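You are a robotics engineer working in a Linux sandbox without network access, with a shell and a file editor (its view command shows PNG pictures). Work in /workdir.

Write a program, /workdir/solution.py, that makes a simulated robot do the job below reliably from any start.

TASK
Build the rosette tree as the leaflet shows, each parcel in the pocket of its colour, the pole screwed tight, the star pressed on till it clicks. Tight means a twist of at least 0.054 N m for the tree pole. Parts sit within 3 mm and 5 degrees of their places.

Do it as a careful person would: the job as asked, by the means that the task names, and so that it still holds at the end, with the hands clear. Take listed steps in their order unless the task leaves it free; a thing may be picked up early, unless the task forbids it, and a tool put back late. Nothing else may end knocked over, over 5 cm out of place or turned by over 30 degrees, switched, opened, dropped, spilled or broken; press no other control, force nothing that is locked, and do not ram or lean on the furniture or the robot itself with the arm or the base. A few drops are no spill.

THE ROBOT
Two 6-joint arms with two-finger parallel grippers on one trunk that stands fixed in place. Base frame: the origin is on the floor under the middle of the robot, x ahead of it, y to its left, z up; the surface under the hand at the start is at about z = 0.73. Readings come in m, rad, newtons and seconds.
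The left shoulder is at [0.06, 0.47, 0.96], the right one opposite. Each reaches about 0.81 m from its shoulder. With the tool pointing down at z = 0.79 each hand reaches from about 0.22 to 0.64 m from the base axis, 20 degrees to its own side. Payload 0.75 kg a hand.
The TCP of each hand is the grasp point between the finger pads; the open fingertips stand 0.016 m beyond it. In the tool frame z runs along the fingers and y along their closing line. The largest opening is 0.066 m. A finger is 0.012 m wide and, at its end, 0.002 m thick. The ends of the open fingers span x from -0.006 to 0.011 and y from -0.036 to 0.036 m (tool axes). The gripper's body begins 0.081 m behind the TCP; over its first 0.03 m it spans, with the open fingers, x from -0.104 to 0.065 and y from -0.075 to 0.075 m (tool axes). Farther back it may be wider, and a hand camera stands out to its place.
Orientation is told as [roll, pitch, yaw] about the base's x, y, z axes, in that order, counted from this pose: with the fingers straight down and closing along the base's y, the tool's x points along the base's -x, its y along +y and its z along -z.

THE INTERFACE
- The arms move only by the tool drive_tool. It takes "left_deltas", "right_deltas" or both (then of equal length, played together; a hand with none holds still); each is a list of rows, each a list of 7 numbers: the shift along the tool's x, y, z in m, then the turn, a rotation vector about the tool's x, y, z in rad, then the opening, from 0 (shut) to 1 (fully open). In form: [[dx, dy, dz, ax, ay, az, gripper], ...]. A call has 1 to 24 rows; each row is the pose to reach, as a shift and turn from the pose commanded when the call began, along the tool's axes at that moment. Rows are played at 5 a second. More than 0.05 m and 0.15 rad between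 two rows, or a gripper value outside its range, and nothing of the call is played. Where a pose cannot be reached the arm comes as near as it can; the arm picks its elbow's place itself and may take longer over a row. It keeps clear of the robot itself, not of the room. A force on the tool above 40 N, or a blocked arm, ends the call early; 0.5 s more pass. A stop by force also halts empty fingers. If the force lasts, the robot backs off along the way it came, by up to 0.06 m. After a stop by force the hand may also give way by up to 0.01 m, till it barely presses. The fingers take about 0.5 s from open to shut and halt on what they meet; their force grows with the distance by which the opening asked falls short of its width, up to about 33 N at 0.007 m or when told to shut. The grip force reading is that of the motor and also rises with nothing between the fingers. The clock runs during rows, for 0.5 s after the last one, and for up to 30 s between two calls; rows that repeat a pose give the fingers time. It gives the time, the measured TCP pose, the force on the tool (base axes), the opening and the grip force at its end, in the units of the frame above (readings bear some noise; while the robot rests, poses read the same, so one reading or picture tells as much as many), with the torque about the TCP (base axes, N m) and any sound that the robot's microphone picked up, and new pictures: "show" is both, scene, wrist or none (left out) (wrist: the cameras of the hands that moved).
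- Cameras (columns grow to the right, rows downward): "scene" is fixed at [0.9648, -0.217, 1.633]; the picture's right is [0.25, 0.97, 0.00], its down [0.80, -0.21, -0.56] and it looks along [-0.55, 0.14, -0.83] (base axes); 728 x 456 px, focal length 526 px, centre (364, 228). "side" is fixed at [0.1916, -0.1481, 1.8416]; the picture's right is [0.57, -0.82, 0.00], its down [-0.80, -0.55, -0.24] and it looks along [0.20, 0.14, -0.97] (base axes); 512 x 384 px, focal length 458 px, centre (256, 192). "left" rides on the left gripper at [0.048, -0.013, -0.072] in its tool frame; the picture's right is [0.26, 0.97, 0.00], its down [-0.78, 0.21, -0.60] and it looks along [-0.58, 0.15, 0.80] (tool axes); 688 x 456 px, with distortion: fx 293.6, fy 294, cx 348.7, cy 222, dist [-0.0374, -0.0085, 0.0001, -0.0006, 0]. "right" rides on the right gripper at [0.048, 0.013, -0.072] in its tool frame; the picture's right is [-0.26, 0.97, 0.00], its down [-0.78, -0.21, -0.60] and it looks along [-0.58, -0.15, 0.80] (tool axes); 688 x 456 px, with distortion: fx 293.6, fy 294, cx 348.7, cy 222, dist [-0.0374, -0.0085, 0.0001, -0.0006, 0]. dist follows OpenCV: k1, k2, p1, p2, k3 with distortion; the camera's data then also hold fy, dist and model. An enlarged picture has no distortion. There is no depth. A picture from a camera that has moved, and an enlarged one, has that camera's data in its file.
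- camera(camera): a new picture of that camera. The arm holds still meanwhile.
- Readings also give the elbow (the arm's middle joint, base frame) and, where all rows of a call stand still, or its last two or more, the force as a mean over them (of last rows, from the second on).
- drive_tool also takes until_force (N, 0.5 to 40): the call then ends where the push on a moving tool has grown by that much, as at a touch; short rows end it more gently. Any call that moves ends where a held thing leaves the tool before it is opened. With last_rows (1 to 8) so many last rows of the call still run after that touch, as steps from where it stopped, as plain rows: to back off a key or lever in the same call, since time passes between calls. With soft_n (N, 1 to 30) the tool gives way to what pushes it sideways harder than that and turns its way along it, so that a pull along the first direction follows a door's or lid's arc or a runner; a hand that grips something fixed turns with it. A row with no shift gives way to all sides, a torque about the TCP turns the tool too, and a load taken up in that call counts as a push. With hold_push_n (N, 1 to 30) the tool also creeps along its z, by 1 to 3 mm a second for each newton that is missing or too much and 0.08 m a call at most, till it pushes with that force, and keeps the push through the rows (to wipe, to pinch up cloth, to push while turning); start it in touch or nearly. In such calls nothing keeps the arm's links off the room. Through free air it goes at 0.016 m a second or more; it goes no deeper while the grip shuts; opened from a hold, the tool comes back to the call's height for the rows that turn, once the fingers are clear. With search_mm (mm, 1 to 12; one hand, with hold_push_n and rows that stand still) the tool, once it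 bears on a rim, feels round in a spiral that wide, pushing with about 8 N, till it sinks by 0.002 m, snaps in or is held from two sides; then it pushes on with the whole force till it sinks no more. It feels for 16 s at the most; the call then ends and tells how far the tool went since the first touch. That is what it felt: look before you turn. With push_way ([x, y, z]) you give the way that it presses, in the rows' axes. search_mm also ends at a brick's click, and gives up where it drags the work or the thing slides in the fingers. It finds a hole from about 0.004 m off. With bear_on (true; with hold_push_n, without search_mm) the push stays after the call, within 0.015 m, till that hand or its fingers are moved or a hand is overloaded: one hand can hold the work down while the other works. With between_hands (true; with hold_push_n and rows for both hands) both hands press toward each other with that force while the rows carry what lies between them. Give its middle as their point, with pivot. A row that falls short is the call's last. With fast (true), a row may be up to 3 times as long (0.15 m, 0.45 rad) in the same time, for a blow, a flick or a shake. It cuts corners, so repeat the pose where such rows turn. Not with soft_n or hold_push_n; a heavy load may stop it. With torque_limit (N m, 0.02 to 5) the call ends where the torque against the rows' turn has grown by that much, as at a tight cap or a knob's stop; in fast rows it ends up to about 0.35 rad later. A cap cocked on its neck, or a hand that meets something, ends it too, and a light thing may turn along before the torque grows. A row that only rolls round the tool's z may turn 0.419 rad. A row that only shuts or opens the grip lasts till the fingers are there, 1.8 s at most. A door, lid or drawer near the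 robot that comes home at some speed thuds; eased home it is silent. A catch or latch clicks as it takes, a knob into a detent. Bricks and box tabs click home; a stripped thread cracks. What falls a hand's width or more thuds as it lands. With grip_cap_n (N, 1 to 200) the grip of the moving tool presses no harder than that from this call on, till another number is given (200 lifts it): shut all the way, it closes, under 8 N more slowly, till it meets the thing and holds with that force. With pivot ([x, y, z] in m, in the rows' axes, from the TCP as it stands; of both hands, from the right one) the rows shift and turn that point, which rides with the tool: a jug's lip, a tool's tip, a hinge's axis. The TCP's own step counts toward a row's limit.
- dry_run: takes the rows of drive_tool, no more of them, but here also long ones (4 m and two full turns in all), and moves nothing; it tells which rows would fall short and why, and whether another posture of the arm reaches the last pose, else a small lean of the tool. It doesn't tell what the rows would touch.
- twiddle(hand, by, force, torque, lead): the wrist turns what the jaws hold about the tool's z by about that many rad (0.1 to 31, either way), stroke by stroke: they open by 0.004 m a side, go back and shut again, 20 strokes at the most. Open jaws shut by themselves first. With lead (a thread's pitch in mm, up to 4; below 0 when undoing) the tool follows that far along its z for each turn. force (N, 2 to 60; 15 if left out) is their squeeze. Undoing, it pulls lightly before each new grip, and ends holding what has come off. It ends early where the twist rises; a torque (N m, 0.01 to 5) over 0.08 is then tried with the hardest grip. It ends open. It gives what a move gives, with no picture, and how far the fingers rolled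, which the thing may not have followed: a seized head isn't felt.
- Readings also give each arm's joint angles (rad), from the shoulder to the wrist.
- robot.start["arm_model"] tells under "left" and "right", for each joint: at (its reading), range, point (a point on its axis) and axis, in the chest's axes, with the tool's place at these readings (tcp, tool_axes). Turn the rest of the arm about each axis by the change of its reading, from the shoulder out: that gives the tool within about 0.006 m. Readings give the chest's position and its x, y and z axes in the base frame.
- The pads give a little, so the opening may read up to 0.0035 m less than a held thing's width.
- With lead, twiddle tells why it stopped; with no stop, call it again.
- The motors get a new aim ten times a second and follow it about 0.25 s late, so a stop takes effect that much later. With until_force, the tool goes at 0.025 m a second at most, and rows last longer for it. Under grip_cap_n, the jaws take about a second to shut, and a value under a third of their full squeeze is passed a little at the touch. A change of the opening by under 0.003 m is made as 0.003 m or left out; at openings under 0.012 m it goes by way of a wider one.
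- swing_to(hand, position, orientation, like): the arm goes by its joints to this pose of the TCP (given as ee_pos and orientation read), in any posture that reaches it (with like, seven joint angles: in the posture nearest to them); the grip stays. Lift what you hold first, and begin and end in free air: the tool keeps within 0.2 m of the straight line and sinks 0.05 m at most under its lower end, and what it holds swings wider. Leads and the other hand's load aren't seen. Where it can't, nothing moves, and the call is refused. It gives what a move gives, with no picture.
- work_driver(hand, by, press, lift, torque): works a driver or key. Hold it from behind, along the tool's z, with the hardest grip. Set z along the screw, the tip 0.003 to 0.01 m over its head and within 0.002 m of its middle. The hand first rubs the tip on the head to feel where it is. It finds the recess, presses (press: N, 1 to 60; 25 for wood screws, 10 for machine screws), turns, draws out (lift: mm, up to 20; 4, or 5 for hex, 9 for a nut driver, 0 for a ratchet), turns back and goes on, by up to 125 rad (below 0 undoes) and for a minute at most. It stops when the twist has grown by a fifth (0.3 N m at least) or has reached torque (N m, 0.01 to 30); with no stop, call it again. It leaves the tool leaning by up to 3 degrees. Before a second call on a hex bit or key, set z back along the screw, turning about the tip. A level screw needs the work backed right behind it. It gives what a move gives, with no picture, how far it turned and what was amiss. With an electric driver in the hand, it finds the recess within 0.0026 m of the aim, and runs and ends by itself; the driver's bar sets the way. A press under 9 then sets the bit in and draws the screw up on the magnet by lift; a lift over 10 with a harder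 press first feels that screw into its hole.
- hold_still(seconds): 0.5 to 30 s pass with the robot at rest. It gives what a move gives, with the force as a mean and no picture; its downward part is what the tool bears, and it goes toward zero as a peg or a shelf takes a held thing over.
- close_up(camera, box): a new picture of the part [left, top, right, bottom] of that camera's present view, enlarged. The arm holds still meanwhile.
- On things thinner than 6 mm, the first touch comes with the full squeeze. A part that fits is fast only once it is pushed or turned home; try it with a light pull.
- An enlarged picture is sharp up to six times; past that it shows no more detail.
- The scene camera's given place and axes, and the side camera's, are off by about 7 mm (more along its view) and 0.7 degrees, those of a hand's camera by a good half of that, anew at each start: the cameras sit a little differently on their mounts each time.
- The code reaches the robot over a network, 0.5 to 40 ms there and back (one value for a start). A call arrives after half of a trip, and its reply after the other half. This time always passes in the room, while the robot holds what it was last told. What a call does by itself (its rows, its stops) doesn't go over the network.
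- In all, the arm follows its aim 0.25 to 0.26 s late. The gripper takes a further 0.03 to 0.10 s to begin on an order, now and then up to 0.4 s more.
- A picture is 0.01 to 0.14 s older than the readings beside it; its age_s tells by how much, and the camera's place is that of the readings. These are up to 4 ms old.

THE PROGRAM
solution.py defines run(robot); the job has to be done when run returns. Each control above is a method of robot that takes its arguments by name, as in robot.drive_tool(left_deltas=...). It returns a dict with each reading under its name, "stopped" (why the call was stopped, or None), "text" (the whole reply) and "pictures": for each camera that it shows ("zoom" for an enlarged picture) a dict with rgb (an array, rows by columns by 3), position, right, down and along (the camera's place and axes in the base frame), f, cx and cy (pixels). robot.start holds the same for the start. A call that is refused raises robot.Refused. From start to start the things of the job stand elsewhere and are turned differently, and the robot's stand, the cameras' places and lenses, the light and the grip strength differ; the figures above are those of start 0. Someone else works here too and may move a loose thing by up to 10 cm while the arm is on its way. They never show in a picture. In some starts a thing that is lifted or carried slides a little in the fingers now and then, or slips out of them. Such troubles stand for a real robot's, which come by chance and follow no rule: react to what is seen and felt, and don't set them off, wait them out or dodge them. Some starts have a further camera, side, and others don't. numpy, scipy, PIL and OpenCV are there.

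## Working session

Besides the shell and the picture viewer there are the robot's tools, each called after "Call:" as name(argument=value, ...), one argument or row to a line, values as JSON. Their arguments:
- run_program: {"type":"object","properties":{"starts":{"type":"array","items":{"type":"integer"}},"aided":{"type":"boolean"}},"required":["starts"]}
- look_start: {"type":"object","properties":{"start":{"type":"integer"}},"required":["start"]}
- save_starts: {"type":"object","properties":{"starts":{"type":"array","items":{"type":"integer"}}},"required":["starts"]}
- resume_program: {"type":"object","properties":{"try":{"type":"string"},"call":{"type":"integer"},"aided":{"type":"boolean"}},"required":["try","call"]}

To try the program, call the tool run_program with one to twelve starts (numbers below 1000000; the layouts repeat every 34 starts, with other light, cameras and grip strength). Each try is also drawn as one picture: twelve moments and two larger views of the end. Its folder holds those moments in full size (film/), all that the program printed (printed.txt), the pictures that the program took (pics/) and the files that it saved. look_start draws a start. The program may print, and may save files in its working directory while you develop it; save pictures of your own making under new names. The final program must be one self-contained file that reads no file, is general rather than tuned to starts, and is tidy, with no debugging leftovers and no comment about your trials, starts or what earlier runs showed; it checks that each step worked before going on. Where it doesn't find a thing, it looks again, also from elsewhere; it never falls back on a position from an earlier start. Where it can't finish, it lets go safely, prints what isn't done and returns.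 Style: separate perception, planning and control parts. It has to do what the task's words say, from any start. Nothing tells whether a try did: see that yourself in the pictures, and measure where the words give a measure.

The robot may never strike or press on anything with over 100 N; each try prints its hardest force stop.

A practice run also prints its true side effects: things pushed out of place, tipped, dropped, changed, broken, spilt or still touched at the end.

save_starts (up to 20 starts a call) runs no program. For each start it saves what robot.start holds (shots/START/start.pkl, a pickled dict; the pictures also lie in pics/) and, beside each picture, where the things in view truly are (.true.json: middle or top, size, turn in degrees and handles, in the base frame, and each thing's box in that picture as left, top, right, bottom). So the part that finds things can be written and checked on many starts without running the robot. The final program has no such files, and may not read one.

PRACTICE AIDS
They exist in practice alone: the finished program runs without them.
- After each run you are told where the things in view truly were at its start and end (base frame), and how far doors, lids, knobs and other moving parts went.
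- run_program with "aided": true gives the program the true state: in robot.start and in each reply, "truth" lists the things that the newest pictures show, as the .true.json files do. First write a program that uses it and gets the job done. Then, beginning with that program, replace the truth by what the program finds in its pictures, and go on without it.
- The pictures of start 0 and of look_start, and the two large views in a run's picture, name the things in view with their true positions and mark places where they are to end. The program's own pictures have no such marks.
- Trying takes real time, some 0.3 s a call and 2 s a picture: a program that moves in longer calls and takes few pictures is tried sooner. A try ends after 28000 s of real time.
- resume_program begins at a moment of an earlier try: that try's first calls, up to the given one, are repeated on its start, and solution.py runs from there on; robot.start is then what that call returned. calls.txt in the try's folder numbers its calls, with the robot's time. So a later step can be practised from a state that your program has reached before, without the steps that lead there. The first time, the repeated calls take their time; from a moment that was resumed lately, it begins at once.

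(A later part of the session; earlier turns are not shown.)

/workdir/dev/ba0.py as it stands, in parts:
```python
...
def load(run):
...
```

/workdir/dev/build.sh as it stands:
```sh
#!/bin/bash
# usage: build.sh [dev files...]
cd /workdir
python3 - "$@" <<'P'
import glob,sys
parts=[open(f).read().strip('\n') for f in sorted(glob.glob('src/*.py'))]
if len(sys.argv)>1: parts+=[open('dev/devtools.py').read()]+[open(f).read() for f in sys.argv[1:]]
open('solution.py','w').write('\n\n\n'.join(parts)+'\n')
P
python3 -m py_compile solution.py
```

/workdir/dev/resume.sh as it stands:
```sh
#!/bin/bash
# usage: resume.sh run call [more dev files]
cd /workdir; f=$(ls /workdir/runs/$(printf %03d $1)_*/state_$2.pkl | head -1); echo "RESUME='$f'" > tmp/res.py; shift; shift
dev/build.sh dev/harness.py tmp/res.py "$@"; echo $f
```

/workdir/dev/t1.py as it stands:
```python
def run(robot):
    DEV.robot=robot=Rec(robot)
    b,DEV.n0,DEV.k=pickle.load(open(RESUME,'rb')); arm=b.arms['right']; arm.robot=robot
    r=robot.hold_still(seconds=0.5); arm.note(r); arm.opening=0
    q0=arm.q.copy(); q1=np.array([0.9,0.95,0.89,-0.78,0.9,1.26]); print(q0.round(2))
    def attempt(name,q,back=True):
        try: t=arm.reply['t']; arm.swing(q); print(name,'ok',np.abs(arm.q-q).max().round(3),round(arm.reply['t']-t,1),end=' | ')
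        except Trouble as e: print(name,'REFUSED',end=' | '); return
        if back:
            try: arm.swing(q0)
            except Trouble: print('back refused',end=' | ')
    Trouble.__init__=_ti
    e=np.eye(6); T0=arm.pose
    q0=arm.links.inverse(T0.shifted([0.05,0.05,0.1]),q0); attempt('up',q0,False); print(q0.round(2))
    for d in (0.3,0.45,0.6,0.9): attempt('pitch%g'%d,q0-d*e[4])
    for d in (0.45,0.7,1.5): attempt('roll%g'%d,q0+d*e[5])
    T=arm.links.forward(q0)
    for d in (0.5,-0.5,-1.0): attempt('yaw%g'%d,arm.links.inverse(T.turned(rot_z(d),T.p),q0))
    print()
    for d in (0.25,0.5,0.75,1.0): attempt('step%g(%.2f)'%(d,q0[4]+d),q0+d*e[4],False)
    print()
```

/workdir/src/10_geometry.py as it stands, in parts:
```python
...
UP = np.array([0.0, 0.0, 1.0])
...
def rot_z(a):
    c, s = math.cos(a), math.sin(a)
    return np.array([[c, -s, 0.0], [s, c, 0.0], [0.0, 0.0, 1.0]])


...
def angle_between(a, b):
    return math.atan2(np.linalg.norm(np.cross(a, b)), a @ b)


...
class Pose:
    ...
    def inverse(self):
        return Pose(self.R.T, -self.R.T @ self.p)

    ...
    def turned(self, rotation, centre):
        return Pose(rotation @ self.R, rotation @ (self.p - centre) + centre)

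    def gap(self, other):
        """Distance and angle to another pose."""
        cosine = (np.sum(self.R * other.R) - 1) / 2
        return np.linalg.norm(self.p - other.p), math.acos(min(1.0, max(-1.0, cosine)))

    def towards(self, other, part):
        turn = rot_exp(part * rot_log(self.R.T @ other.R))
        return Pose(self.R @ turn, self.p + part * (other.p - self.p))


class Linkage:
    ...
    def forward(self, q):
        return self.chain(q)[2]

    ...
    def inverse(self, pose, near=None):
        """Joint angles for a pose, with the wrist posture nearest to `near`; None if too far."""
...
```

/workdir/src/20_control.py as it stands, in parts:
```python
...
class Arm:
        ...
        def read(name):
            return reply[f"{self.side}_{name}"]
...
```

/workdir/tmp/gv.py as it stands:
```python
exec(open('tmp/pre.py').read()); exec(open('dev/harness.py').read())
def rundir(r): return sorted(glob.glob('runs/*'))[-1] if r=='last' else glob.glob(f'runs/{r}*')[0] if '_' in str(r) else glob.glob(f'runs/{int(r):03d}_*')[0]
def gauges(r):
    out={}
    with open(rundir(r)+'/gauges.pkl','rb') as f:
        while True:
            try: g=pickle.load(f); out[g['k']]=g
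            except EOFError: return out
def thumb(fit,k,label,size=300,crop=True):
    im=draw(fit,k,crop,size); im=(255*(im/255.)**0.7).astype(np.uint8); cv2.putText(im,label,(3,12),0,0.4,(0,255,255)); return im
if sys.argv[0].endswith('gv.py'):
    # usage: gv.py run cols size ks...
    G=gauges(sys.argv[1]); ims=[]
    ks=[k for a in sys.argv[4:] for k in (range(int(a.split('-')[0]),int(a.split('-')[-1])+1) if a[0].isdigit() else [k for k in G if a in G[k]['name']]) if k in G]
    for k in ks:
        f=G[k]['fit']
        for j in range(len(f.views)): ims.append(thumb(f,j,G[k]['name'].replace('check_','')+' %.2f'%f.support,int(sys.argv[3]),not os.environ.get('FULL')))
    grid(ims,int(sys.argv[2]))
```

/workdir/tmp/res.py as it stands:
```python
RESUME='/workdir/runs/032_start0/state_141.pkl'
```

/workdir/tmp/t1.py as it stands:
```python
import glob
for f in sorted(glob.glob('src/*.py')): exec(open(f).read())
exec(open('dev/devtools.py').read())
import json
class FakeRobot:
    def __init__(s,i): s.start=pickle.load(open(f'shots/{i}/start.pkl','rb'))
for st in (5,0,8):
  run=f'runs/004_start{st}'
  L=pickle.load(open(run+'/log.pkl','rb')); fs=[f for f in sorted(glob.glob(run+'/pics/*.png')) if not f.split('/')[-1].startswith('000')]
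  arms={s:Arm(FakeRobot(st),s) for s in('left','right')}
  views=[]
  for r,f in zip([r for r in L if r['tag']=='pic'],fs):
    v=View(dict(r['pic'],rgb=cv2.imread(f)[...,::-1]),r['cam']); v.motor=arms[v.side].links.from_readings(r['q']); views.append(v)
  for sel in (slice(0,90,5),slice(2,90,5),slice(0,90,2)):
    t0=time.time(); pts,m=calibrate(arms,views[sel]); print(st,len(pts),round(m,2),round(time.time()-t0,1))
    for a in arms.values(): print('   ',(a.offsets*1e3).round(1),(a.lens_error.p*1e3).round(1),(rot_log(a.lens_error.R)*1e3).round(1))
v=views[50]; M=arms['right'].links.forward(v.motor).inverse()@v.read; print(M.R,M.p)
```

Call:
resume_program(
  try="032_start0",
  call=161,
)

```text
start 0: the program ran to its end; ended at 189 s after 25 calls; force stops 0; side effects: tr parcel is still touched; picture: runs/034_start0/film.png
truly, at the start (base frame, m): red toy parcel middle [0.318, -0.072, 0.751], turned -155.0 degrees; blue toy parcel middle [0.427, -0.046, 0.751], turned -165.0 degrees; red toy parcel middle [0.321, -0.022, 0.751], turned -6.0 degrees; blue toy parcel middle [0.343, -0.232, 0.751], turned 9.0 degrees; tree trunk middle [0.616, 0.114, 0.764], turned 150.0 degrees; giant green rosette middle [0.578, 0.24, 0.751], turned 95.0 degrees; red spacer bead middle [0.413, 0.221, 0.744], turned 21.0 degrees; huge cream rosette middle [0.611, -0.36, 0.751], turned 88.0 degrees; red spacer bead middle [0.328, 0.241, 0.744], turned -9.0 degrees; large green rosette middle [0.492, -0.217, 0.75], turned -90.0 degrees; red spacer bead middle [0.337, 0.279, 0.744], turned -85.0 degrees; medium cream rosette middle [0.428, 0.086, 0.75], turned 88.0 degrees; red spacer bead middle [0.412, -0.005, 0.744], turned -90.0 degrees; small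 green rosette middle [0.464, -0.419, 0.747], turned 159.0 degrees; red spacer bead middle [0.386, -0.063, 0.744], turned 180.0 degrees; little cream rosette middle [0.445, 0.31, 0.745], turned -69.0 degrees
truly, at the end (base frame, m): red toy parcel middle [0.318, -0.072, 0.751], turned -155.0 degrees; blue toy parcel middle [0.485, -0.096, 0.765], turned -180.0 degrees; red toy parcel middle [0.321, -0.022, 0.751], turned -6.0 degrees; blue toy parcel middle [0.284, -0.018, 0.97], turned 48.0 degrees; tree trunk middle [0.616, 0.114, 0.764], turned 149.0 degrees; giant green rosette middle [0.578, 0.24, 0.751], turned 95.0 degrees; red spacer bead middle [0.413, 0.221, 0.744], turned 21.0 degrees; huge cream rosette middle [0.611, -0.36, 0.751], turned 88.0 degrees; red spacer bead middle [0.328, 0.241, 0.744], turned -9.0 degrees; large green rosette middle [0.492, -0.217, 0.75], turned -90.0 degrees; red spacer bead middle [0.337, 0.279, 0.744], turned -85.0 degrees; medium cream rosette middle [0.428, 0.086, 0.75], turned 88.0 degrees; red spacer bead middle [0.412, -0.005, 0.744], turned -90.0 degrees; small green rosette middle [0.464, -0.419, 0.747], turned 159.0 degrees; red spacer bead middle [0.386, -0.063, 0.744], turned 180.0 degrees; little cream rosette middle [0.445, 0.31, 0.745], turned -69.0 degrees
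[ 0.98  0.23  2.46  1.31 -0.57 -0.62]
up ok 0.003 1.5 | [ 0.94  0.1   2.13  2.02 -0.59 -1.49]
pitch0.3 ok 0.009 1.0 | pitch0.45 ok 0.008 1.2 | pitch0.6 ok 0.004 1.4 | pitch0.9 ok 0.01 1.7 | roll0.45 ok 0.005 1.0 | roll0.7 ok 0.006 1.2 | roll1.5 ok 0.009 2.1 | yaw0.5 REFUSED | yaw-0.5 ok 0.008 1.2 | yaw-1 ok 0.003 1.7 | 
step0.25(-0.34) ok 0.011 1.0 | step0.5(-0.09) ok 0.019 1.0 | step0.75(0.16) ok 0.054 1.0 | step1(0.41) ok 0.006 1.0 |
```

```bash
cd /workdir && python3 - <<'E'
s=open('dev/t1.py').read()
s=s[:s.index("    e=np.eye(6)")]+'''    e=np.eye(6); T0=arm.pose; qs=q0.copy(); d=q1-q0
    for j in range(6): attempt('only%d'%j,q0+0.5*d*e[j]*(1 if j not in(1,) else 0.3))
    print()
    for name,m in (('arm',[1,1,1,0,0,0]),('arm+4',[1,1,1,0,1,0]),('arm+3',[1,1,1,1,0,0]),('no5',[1,1,1,1,1,0]),('wrist',[0,0,0,1,1,1])): attempt(name,q0+0.5*d*m)
    print()
    for t in (0.3,0.5,0.7,1.0): attempt('seq%g'%t,qs+d*t,False)
    print()
    attempt('home',qs,False)
    q0=qs-0.3*e[1]; attempt('high',q0,False)
    for t in (0.3,0.4,0.5,1.0): attempt('h%g'%t,q0+d*t)
    attempt('waist',q0-0.9*e[0])
    print()
'''
open('dev/t1.py','w').write(s)
E
dev/resume.sh 32 141 dev/t1.py
```

```text
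/workdir/runs/032_start0/state_141.pkl
```

Call:
resume_program(
  try="032_start0",
  call=161,
)

```text
start 0: the program ran to its end; ended at 194 s after 34 calls; force stops 0; side effects: tr parcel is still touched; picture: runs/035_start0/film.png
truly, at the start (base frame, m): red toy parcel middle [0.318, -0.072, 0.751], turned -155.0 degrees; blue toy parcel middle [0.427, -0.046, 0.751], turned -165.0 degrees; red toy parcel middle [0.321, -0.022, 0.751], turned -6.0 degrees; blue toy parcel middle [0.343, -0.232, 0.751], turned 9.0 degrees; tree trunk middle [0.616, 0.114, 0.764], turned 150.0 degrees; giant green rosette middle [0.578, 0.24, 0.751], turned 95.0 degrees; red spacer bead middle [0.413, 0.221, 0.744], turned 21.0 degrees; huge cream rosette middle [0.611, -0.36, 0.751], turned 88.0 degrees; red spacer bead middle [0.328, 0.241, 0.744], turned -9.0 degrees; large green rosette middle [0.492, -0.217, 0.75], turned -90.0 degrees; red spacer bead middle [0.337, 0.279, 0.744], turned -85.0 degrees; medium cream rosette middle [0.428, 0.086, 0.75], turned 88.0 degrees; red spacer bead middle [0.412, -0.005, 0.744], turned -90.0 degrees; small green rosette middle [0.464, -0.419, 0.747], turned 159.0 degrees; red spacer bead middle [0.386, -0.063, 0.744], turned 180.0 degrees; little cream rosette middle [0.445, 0.31, 0.745], turned -69.0 degrees
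truly, at the end (base frame, m): red toy parcel middle [0.318, -0.072, 0.751], turned -155.0 degrees; blue toy parcel middle [0.485, -0.096, 0.765], turned -180.0 degrees; red toy parcel middle [0.321, -0.022, 0.751], turned -6.0 degrees; blue toy parcel middle [0.556, -0.02, 1.05], turned -1.0 degrees; tree trunk middle [0.616, 0.114, 0.764], turned 149.0 degrees; giant green rosette middle [0.578, 0.24, 0.751], turned 95.0 degrees; red spacer bead middle [0.413, 0.221, 0.744], turned 21.0 degrees; huge cream rosette middle [0.611, -0.36, 0.751], turned 88.0 degrees; red spacer bead middle [0.328, 0.241, 0.744], turned -9.0 degrees; large green rosette middle [0.492, -0.217, 0.75], turned -90.0 degrees; red spacer bead middle [0.337, 0.279, 0.744], turned -85.0 degrees; medium cream rosette middle [0.428, 0.086, 0.75], turned 88.0 degrees; red spacer bead middle [0.412, -0.005, 0.744], turned -90.0 degrees; small green rosette middle [0.464, -0.419, 0.747], turned 159.0 degrees; red spacer bead middle [0.386, -0.063, 0.744], turned 180.0 degrees; little cream rosette middle [0.445, 0.31, 0.745], turned -69.0 degrees
[ 0.98  0.23  2.46  1.31 -0.57 -0.62]
only0 ok 0.009 0.7 | only1 ok 0.01 0.9 | only2 ok 0.004 1.6 | only3 ok 0.005 1.9 | only4 ok 0.002 1.5 | only5 ok 0.007 1.4 | 
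arm ok 0.006 1.6 | arm+4 REFUSED | arm+3 ok 0.01 2.0 | no5 REFUSED | wrist REFUSED | 
seq0.3 ok 0.026 1.7 | seq0.5 ok 0.004 1.1 | seq0.7 ok 0.009 1.2 | seq1 ok 0.005 1.6 | 
home REFUSED | high REFUSED | h0.3 REFUSED | h0.4 ok 0.128 2.7 | back refused | h0.5 ok 0.021 1.0 | back refused | h1 ok 0.002 2.2 | back refused | waist REFUSED |
```

```bash
cd /workdir && cat > tmp/q1.py <<'E'
exec(open('tmp/gv.py').read())
b,n,k=pickle.load(open(rundir(32)+'/state_141.pkl','rb')); arm=b.arms['right']; L=arm.links
q0=np.array([0.98,0.23,2.46,1.31,-0.57,-0.62]); q1=np.array([0.9,0.95,0.89,-0.78,0.9,1.26]); d=q1-q0; e=np.eye(6); C=[]
for t in (0.1,0.2,0.3,0.36,0.4,0.5,0.6,0.8,1.0): C.append(('t%g'%t,q0,q0+d*t,t<0.33))
for j in range(2,6): C.append(('only%d'%j,q0,q0+0.5*d*e[j],1))
for name,m,ok in (('arm',[1,1,1,0,0,0],1),('arm+4',[1,1,1,0,1,0],0),('arm+3',[1,1,1,1,0,0],1),('no5',[1,1,1,1,1,0],0),('wrist',[0,0,0,1,1,1],0)): C.append((name,q0,q0+0.5*d*m,ok))
for a,c in ((.3,.5),(.5,.7),(.7,1)): C.append(('seq',q0+a*d,q0+c*d,1))
h=q0-0.3*e[1]
C+=[('home',q1,q0,0),('high',q1,h,0),('h.3',q1,h+.3*d,0),('h.4',q1,h+.4*d,1),('back',h+.4*d,h,0),('h.5',h+.4*d,h+.5*d,1),('back',h+.5*d,h,0),('h1',h+.5*d,h+d,1)]
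u=np.array([0.94,0.1,2.13,2.02,-0.59,-1.49]); T=L.forward(u)
C+=[('pitch.9',u,u-.9*e[4],1),('roll1.5',u,u+1.5*e[5],1)]+[('yaw%g'%a,u,L.inverse(T.turned(rot_z(a),T.p),u),a<0) for a in(.5,-.5,-1)]
for name,a,c,ok in sorted(C,key=lambda x:bool(x[3])):
    ts=np.linspace(0,1,31); P=[L.forward(a+(c-a)*t) for t in ts]; A,B=P[0],P[-1]; v=B.p-A.p
    dev=max(np.linalg.norm(p.p-A.p-v*np.clip((p.p-A.p)@v/(v@v+1e-9),0,1)) for p in P); sink=min(A.p[2],B.p[2])-min(p.p[2] for p in P)
    tilt=[angle_between(UP,p.R@A.R.T@UP) for p in P]; sl=max(p.gap(A.towards(B,t))[1] for p,t in zip(P,ts))
    print('OK ' if ok else 'REF',name.ljust(8),'len %.2f dev %.3f sink %.3f tilt %.2f/%.2f slerp %.2f'%(np.linalg.norm(v),dev,sink,max(tilt),tilt[-1],sl),'dq',(c-a).round(1),'q4 %.2f>%.2f'%(a[4],c[4]))
E
python3 tmp/q1.py
```

```text
REF t0.36    len 0.20 dev 0.003 sink 0.000 tilt 0.41/0.41 slerp 0.09 dq [-0.   0.3 -0.6 -0.8  0.5  0.7] q4 -0.57>-0.04
REF t0.4     len 0.22 dev 0.003 sink 0.000 tilt 0.43/0.43 slerp 0.12 dq [-0.   0.3 -0.6 -0.8  0.6  0.8] q4 -0.57>0.02
REF t0.5     len 0.24 dev 0.011 sink 0.000 tilt 0.43/0.43 slerp 0.18 dq [-0.   0.4 -0.8 -1.   0.7  0.9] q4 -0.57>0.17
REF t0.6     len 0.25 dev 0.024 sink 0.000 tilt 0.43/0.41 slerp 0.25 dq [-0.   0.4 -0.9 -1.3  0.9  1.1] q4 -0.57>0.31
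REF t0.8     len 0.27 dev 0.072 sink 0.002 tilt 0.43/0.27 slerp 0.42 dq [-0.1  0.6 -1.3 -1.7  1.2  1.5] q4 -0.57>0.61
REF t1       len 0.30 dev 0.133 sink 0.002 tilt 0.43/0.01 slerp 0.62 dq [-0.1  0.7 -1.6 -2.1  1.5  1.9] q4 -0.57>0.90
REF arm+4    len 0.26 dev 0.015 sink 0.005 tilt 0.60/0.60 slerp 0.04 dq [-0.   0.4 -0.8  0.   0.7  0. ] q4 -0.57>0.17
REF no5      len 0.24 dev 0.011 sink 0.000 tilt 0.23/0.23 slerp 0.15 dq [-0.   0.4 -0.8 -1.   0.7  0. ] q4 -0.57>0.17
REF wrist    len 0.13 dev 0.038 sink 0.000 tilt 0.60/0.60 slerp 0.18 dq [ 0.   0.   0.  -1.   0.7  0.9] q4 -0.57>0.17
REF home     len 0.30 dev 0.133 sink 0.002 tilt 0.44/0.01 slerp 0.62 dq [ 0.1 -0.7  1.6  2.1 -1.5 -1.9] q4 0.90>-0.57
REF high     len 0.28 dev 0.136 sink 0.003 tilt 0.50/0.31 slerp 0.62 dq [ 0.1 -1.   1.6  2.1 -1.5 -1.9] q4 0.90>-0.57
REF h.3      len 0.22 dev 0.066 sink 0.000 tilt 0.56/0.56 slerp 0.34 dq [ 0.1 -0.8  1.1  1.5 -1.  -1.3] q4 0.90>-0.13
REF back     len 0.22 dev 0.003 sink 0.000 tilt 0.31/0.31 slerp 0.12 dq [ 0.  -0.3  0.6  0.8 -0.6 -0.8] q4 0.02>-0.57
REF back     len 0.24 dev 0.011 sink 0.000 tilt 0.29/0.29 slerp 0.18 dq [ 0.  -0.4  0.8  1.  -0.7 -0.9] q4 0.17>-0.57
REF yaw0.5   len 0.00 dev 0.016 sink 0.013 tilt 0.10/0.00 slerp 0.10 dq [-0.2 -0.1  0.1  0.6  0.5 -1.1] q4 -0.59>-0.10
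OK  t0.1     len 0.07 dev 0.001 sink 0.000 tilt 0.17/0.17 slerp 0.01 dq [-0.   0.1 -0.2 -0.2  0.1  0.2] q4 -0.57>-0.42
OK  t0.2     len 0.13 dev 0.002 sink 0.000 tilt 0.30/0.30 slerp 0.03 dq [-0.   0.1 -0.3 -0.4  0.3  0.4] q4 -0.57>-0.28
OK  t0.3     len 0.18 dev 0.003 sink 0.000 tilt 0.38/0.38 slerp 0.07 dq [-0.   0.2 -0.5 -0.6  0.4  0.6] q4 -0.57>-0.13
OK  only2    len 0.36 dev 0.036 sink 0.000 tilt 0.78/0.78 slerp 0.00 dq [ 0.   0.  -0.8  0.   0.   0. ] q4 -0.57>-0.57
OK  only3    len 0.11 dev 0.014 sink 0.000 tilt 0.44/0.44 slerp 0.00 dq [ 0.  0.  0. -1.  0.  0.] q4 -0.57>-0.57
OK  only4    len 0.14 dev 0.013 sink 0.000 tilt 0.66/0.66 slerp 0.00 dq [0.  0.  0.  0.  0.7 0. ] q4 -0.57>0.17
OK  only5    len 0.00 dev 0.000 sink 0.000 tilt 0.66/0.66 slerp 0.00 dq [0.  0.  0.  0.  0.  0.9] q4 -0.57>-0.57
OK  arm      len 0.24 dev 0.007 sink 0.000 tilt 0.42/0.42 slerp 0.00 dq [-0.   0.4 -0.8  0.   0.   0. ] q4 -0.57>-0.57
OK  arm+3    len 0.32 dev 0.016 sink 0.000 tilt 0.73/0.73 slerp 0.06 dq [-0.   0.4 -0.8 -1.   0.   0. ] q4 -0.57>-0.57
OK  seq      len 0.06 dev 0.005 sink 0.000 tilt 0.11/0.11 slerp 0.03 dq [-0.   0.1 -0.3 -0.4  0.3  0.4] q4 -0.13>0.17
OK  seq      len 0.05 dev 0.006 sink 0.000 tilt 0.16/0.16 slerp 0.03 dq [-0.   0.1 -0.3 -0.4  0.3  0.4] q4 0.17>0.46
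OK  seq      len 0.13 dev 0.010 sink 0.000 tilt 0.35/0.35 slerp 0.07 dq [-0.   0.2 -0.5 -0.6  0.4  0.6] q4 0.46>0.90
OK  h.4      len 0.22 dev 0.048 sink 0.000 tilt 0.56/0.56 slerp 0.26 dq [ 0.  -0.7  0.9  1.3 -0.9 -1.1] q4 0.90>0.02
OK  h.5      len 0.03 dev 0.001 sink 0.000 tilt 0.06/0.06 slerp 0.01 dq [-0.   0.1 -0.2 -0.2  0.1  0.2] q4 0.02>0.17
OK  h1       len 0.17 dev 0.026 sink 0.000 tilt 0.28/0.28 slerp 0.18 dq [-0.   0.4 -0.8 -1.   0.7  0.9] q4 0.17>0.90
OK  pitch.9  len 0.17 dev 0.020 sink 0.000 tilt 0.62/0.62 slerp 0.00 dq [ 0.   0.   0.   0.  -0.9  0. ] q4 -0.59>-1.49
OK  roll1.5  len 0.00 dev 0.000 sink 0.000 tilt 1.02/1.02 slerp 0.00 dq [0.  0.  0.  0.  0.  1.5] q4 -0.59>-0.59
OK  yaw-0.5  len 0.00 dev 0.006 sink 0.000 tilt 0.01/0.00 slerp 0.01 dq [ 0.1  0.2 -0.2  0.2 -0.5  0.2] q4 -0.59>-1.05
OK  yaw-1    len 0.00 dev 0.021 sink 0.000 tilt 0.02/0.00 slerp 0.03 dq [ 0.1  0.4 -0.6  0.4 -0.9  0.4] q4 -0.59>-1.45
```

```bash
cd /workdir && ls -la src dev tmp | head -100 && wc -l src/*.py && cat dev/build.sh dev/resume.sh dev/harness.py
```

```text
dev:
total 136
drwxr-xr-x  2 agent agent 4096 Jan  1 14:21 .
drwxr-xr-x 11 agent agent 4096 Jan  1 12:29 ..
-rw-r--r--  1 agent agent 4586 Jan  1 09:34 ba0.py
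-rw-r--r--  1 agent agent 2902 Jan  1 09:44 base0.py
-rwxr-xr-x  1 agent agent  360 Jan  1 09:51 build.sh
-rw-r--r--  1 agent agent 1438 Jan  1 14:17 devtools.py
-rw-r--r--  1 agent agent 1273 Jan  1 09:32 e1.py
-rw-r--r--  1 agent agent  833 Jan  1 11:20 e10.py
-rw-r--r--  1 agent agent 2275 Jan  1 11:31 e11.py
-rw-r--r--  1 agent agent 3150 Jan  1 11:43 e12.py
-rw-r--r--  1 agent agent 1756 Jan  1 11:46 e13.py
-rw-r--r--  1 agent agent 2647 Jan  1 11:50 e14.py
-rw-r--r--  1 agent agent 4785 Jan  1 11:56 e15.py
-rw-r--r--  1 agent agent 3234 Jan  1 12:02 e16.py
-rw-r--r--  1 agent agent 3382 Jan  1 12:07 e17.py
-rw-r--r--  1 agent agent 1496 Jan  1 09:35 e2.py
-rw-r--r--  1 agent agent  737 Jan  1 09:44 e3.py
-rw-r--r--  1 agent agent 3374 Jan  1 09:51 e4.py
-rw-r--r--  1 agent agent 1106 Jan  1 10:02 e5.py
-rw-r--r--  1 agent agent 1650 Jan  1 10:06 e6.py
-rw-r--r--  1 agent agent 1001 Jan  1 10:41 e7.py
-rw-r--r--  1 agent agent  684 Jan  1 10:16 e8.py
-rw-r--r--  1 agent agent 3113 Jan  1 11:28 e9.py
-rw-r--r--  1 agent agent 3682 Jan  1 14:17 harness.py
-rw-r--r--  1 agent agent 1077 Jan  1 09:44 ik0.py
-rw-r--r--  1 agent agent 1229 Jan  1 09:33 kin0.py
-rw-r--r--  1 agent agent 1526 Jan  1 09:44 plot.py
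-rwxr-xr-x  1 agent agent  235 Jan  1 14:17 resume.sh
-rw-r--r--  1 agent agent 1259 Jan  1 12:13 s1.py
-rw-r--r--  1 agent agent 1472 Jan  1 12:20 s2.py
-rw-r--r--  1 agent agent 1225 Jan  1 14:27 t1.py
-rw-r--r--  1 agent agent 3871 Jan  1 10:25 x5.py

src:
total 136
drwxr-xr-x  2 agent agent  4096 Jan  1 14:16 .
drwxr-xr-x 11 agent agent  4096 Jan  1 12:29 ..
-rw-r--r--  1 agent agent   293 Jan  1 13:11 00_header.py
-rw-r--r--  1 agent agent  5539 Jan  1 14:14 10_geometry.py
-rw-r--r--  1 agent agent  8395 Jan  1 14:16 15_shapes.py
-rw-r--r--  1 agent agent 10423 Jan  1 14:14 20_control.py
-rw-r--r--  1 agent agent  7493 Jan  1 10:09 30_views.py
-rw-r--r--  1 agent agent  6725 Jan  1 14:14 35_fit.py
-rw-r--r--  1 agent agent  4709 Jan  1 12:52 40_map.py
-rw-r--r--  1 agent agent 10121 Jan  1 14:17 42_parts.py
-rw-r--r--  1 agent agent  7762 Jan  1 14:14 45_finder.py
-rw-r--r--  1 agent agent  1715 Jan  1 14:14 47_gauge.py
-rw-r--r--  1 agent agent  5079 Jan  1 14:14 50_plan.py
-rw-r--r--  1 agent agent  3205 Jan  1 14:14 52_sights.py
-rw-r--r--  1 agent agent  8714 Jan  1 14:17 55_choose.py
-rw-r--r--  1 agent agent  6388 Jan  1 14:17 60_crew.py
-rw-r--r--  1 agent agent 11539 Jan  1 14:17 65_build.py

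tmp:
total 150080
drwxr-xr-x  2 agent agent     4096 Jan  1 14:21 .
drwxr-xr-x 11 agent agent     4096 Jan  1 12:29 ..
-rw-r--r--  1 agent agent  1848873 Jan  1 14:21 a.png
-rw-r--r--  1 agent agent      622 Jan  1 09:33 a1.py
-rw-r--r--  1 agent agent      831 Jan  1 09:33 a2.py
-rw-r--r--  1 agent agent     1903 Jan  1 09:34 a3.py
-rw-r--r--  1 agent agent     1283 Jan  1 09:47 a4.py
-rw-r--r--  1 agent agent     3240 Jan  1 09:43 a5.py
-rw-r--r--  1 agent agent      924 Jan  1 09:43 a6.py
-rw-r--r--  1 agent agent      511 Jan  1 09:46 a7.py
-rw-r--r--  1 agent agent  1127118 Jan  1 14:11 b.png
-rw-r--r--  1 agent agent     4314 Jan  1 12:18 ba2.py
-rw-r--r--  1 agent agent 40537497 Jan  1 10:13 big0.pkl
-rw-r--r--  1 agent agent 37282620 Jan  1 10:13 big5.pkl
-rw-r--r--  1 agent agent 38723354 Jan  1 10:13 big8.pkl
-rw-r--r--  1 agent agent  1697754 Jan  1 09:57 c.png
-rw-r--r--  1 agent agent      235 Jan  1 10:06 cal5.txt
-rw-r--r--  1 agent agent    62720 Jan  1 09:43 cal_004_start0.pkl
-rw-r--r--  1 agent agent    65096 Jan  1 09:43 cal_004_start5.pkl
-rw-r--r--  1 agent agent    69080 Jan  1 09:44 cal_004_start8.pkl
-rw-r--r--  1 agent agent     1198 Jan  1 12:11 cov.py
-rw-r--r--  1 agent agent  1994884 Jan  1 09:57 d.png
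-rw-r--r--  1 agent agent      449 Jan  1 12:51 d0.py
-rw-r--r--  1 agent agent      910 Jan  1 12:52 d1.py
-rw-r--r--  1 agent agent     1245 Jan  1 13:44 d2.py
-rw-r--r--  1 agent agent      839 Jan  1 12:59 d3.py
-rw-r--r--  1 agent agent      317 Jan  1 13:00 d4.py
-rw-r--r--  1 agent agent    26005 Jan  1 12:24 dev031.pkl
-rw-r--r--  1 agent agent     1075 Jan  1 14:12 g1.py
-rw-r--r--  1 agent agent     1084 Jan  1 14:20 gv.py
-rw-r--r--  1 agent agent  2986199 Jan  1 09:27 m0.png
-rw-r--r--  1 agent agent  3020790 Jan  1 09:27 m12.png
-rw-r--r--  1 agent agent   944022 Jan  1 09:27 m18.png
-rw-r--r--  1 agent agent  2977485 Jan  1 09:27 m6.png
-rw-r--r--  1 agent agent     1477 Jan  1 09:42 mk_tracks.py
-rw-r--r--  1 agent agent  2829168 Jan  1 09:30 o0.png
-rw-r--r--  1 agent agent      230 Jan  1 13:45 o1.txt
-rw-r--r--  1 agent agent  2686371 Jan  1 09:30 o10.png
-rw-r--r--  1 agent agent      288 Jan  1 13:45 o2.txt
-rw-r--r--  1 agent agent     1131 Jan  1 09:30 ortho.py
-rw-r--r--  1 agent agent     1837 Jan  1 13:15 p1.py
-rw-r--r--  1 agent agent     2430 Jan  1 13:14 p2.py
-rw-r--r--  1 agent agent     6311 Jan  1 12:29 pre.py
   15 src/00_header.py
  146 src/10_geometry.py
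  156 src/15_shapes.py
  204 src/20_control.py
  141 src/30_views.py
  120 src/35_fit.py
   92 src/40_map.py
  201 src/42_parts.py
  133 src/45_finder.py
   30 src/47_gauge.py
  103 src/50_plan.py
   57 src/52_sights.py
  155 src/55_choose.py
  139 src/60_crew.py
  239 src/65_build.py
 1931 total
#!/bin/bash
# usage: build.sh [dev files...]
cd /workdir
python3 - "$@" <<'P'
import glob,sys
parts=[open(f).read().strip('\n') for f in sorted(glob.glob('src/*.py'))]
if len(sys.argv)>1: parts+=[open('dev/devtools.py').read()]+[open(f).read() for f in sys.argv[1:]]
open('solution.py','w').write('\n\n\n'.join(parts)+'\n')
P
python3 -m py_compile solution.py
#!/bin/bash
# usage: resume.sh run call [more dev files]
cd /workdir; f=$(ls /workdir/runs/$(printf %03d $1)_*/state_$2.pkl | head -1); echo "RESUME='$f'" > tmp/res.py; shift; shift
dev/build.sh dev/harness.py tmp/res.py "$@"; echo $f
import types, traceback
SOL=types.ModuleType('sol'); sys.modules['sol']=SOL
for _n,_c in list(globals().items()):
    if isinstance(_c,type) and _c.__module__ in(__name__,'builtins','sol') and _n[0].isupper(): _c.__module__='sol'; setattr(SOL,_n,_c)
def _vget(s):
    d=dict(s.__dict__); d['cache']={}; d['rgb']=cv2.imencode('.jpg',s.rgb,[cv2.IMWRITE_JPEG_QUALITY,96,cv2.IMWRITE_JPEG_SAMPLING_FACTOR,cv2.IMWRITE_JPEG_SAMPLING_FACTOR_444])[1]; return d
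def _vset(s,d): s.__dict__.update(d); s.rgb=cv2.imdecode(d['rgb'],1)
View.__getstate__=_vget; View.__setstate__=_vset
Arm.__getstate__=lambda s:{k:v for k,v in s.__dict__.items() if k not in('robot','reply')}
class DEV: robot=None; builder=None; t0=time.time(); n0=0; k=0
def ncall(): return DEV.n0+(DEV.robot.n if DEV.robot else 0)
def log(*a):
    with open('log.txt','a') as o: print('#%d %.0fs'%(ncall(),time.time()-DEV.t0),*a,file=o)
def mm(v): return '['+' '.join('%.1f'%x for x in np.array(v)*1e3)+']'
def deg(v): return '['+' '.join('%.1f'%x for x in np.degrees(v))+']'
def solid_name(s):
    for n in 'BEAD TRUNK POLE POLE_TOP POLE_FOOT PARCEL BASE STAR CUP'.split():
        if globals()[n].quads.shape==s.quads.shape and np.allclose(globals()[n].quads,s.quads): return n
    return 'ROSETTE'
def watch_gauge(f):
    def g(solid,views,pose,*a,**k):
        fit=f(solid,views,pose,*a,**k)
        if DEV.robot:
            DEV.k+=1; who=sys._getframe(1).f_code.co_name; name=f'g{DEV.k} {who} {solid_name(solid)}'
            log('  ',name,'n%d sup %.2f'%(len(fit.views),fit.support),'d',mm(fit.pose.p-pose.p),deg(rot_log(fit.pose.R@pose.R.T)))
            with open('gauges.pkl','ab') as o: pickle.dump(dict(k=DEV.k,name=name,fit=fit,f=f.__name__,pose=pose,a=a,kw=k),o)
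        return fit
    return g
gauge=watch_gauge(gauge); gauge_held=watch_gauge(gauge_held)
def wrap_method(cls,name,before=None,after=None):
    f=getattr(cls,name)
    def g(s,*a,**k):
        if before: before(s,*a,**k)
        r=f(s,*a,**k)
        if after: after(s,r,*a,**k)
        return r
    setattr(cls,name,g)
def checkpoint(b,*a):
    pickle.dump((b,ncall(),DEV.k),open(f'state_{ncall()}.pkl','wb'))
def _errand(b,e):
    checkpoint(b); r=e.take; log('ERRAND',e.part.name,r.arm.side,'lean',r.grasp.lean,'cost %.1f'%e.cost,'at',mm(e.part.centre),'spot '+mm(e.spot.p) if e.spot else '')
wrap_method(Builder,'run_errand',_errand)
wrap_method(Arm,'nudge',None,lambda s,r,*a,**k:log('      nudge',mm(r),'F',s.force))
wrap_method(Arm,'grip',None,lambda s,r,o,*a,**k:o==0 and log('   grip',s.width,s.reply[s.side+'_grasp_force']))
wrap_method(Arm,'press',None,lambda s,r,rest,f:log('   press',f,mm(s.pose.p-s.links.forward(rest+s.offsets).p),s.force,s.sounds))
def _finder(s,scene,views,*a):
    if DEV.robot: pickle.dump(views,open(f'survey_{ncall()}.pkl','wb'))
wrap_method(Finder,'__init__',_finder)
wrap_method(Finder,'find_parts',None,lambda s,r:DEV.robot and log('SURVEY missing:',[p.name for p in s.scene.loose() if not p.pose]))
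_ti=Trouble.__init__
def _trouble(s,*a):
    _ti(s,*a)
    if DEV.robot: log('TROUBLE',*a); print('#%d'%ncall(),'T:',*a)
Trouble.__init__=_trouble
RESUME=None
_run=run
def run(robot):
    DEV.robot=robot=Rec(robot)
    try:
        if RESUME:
            b,DEV.n0,DEV.k=pickle.load(open(RESUME,'rb')); robot.n0=DEV.n0
            for arm in b.arms.values():
                rested=arm.rested; arm.robot=robot; arm.note(robot.start) if arm.side+'_ee_pos' in robot.start else None; arm.rested=rested
            b.build()
        else: _run(robot)
    except Exception: log(traceback.format_exc()); print(traceback.format_exc()[-700:])
    log('END'); print('calls',ncall(),'real %.0fs'%(time.time()-DEV.t0))
```

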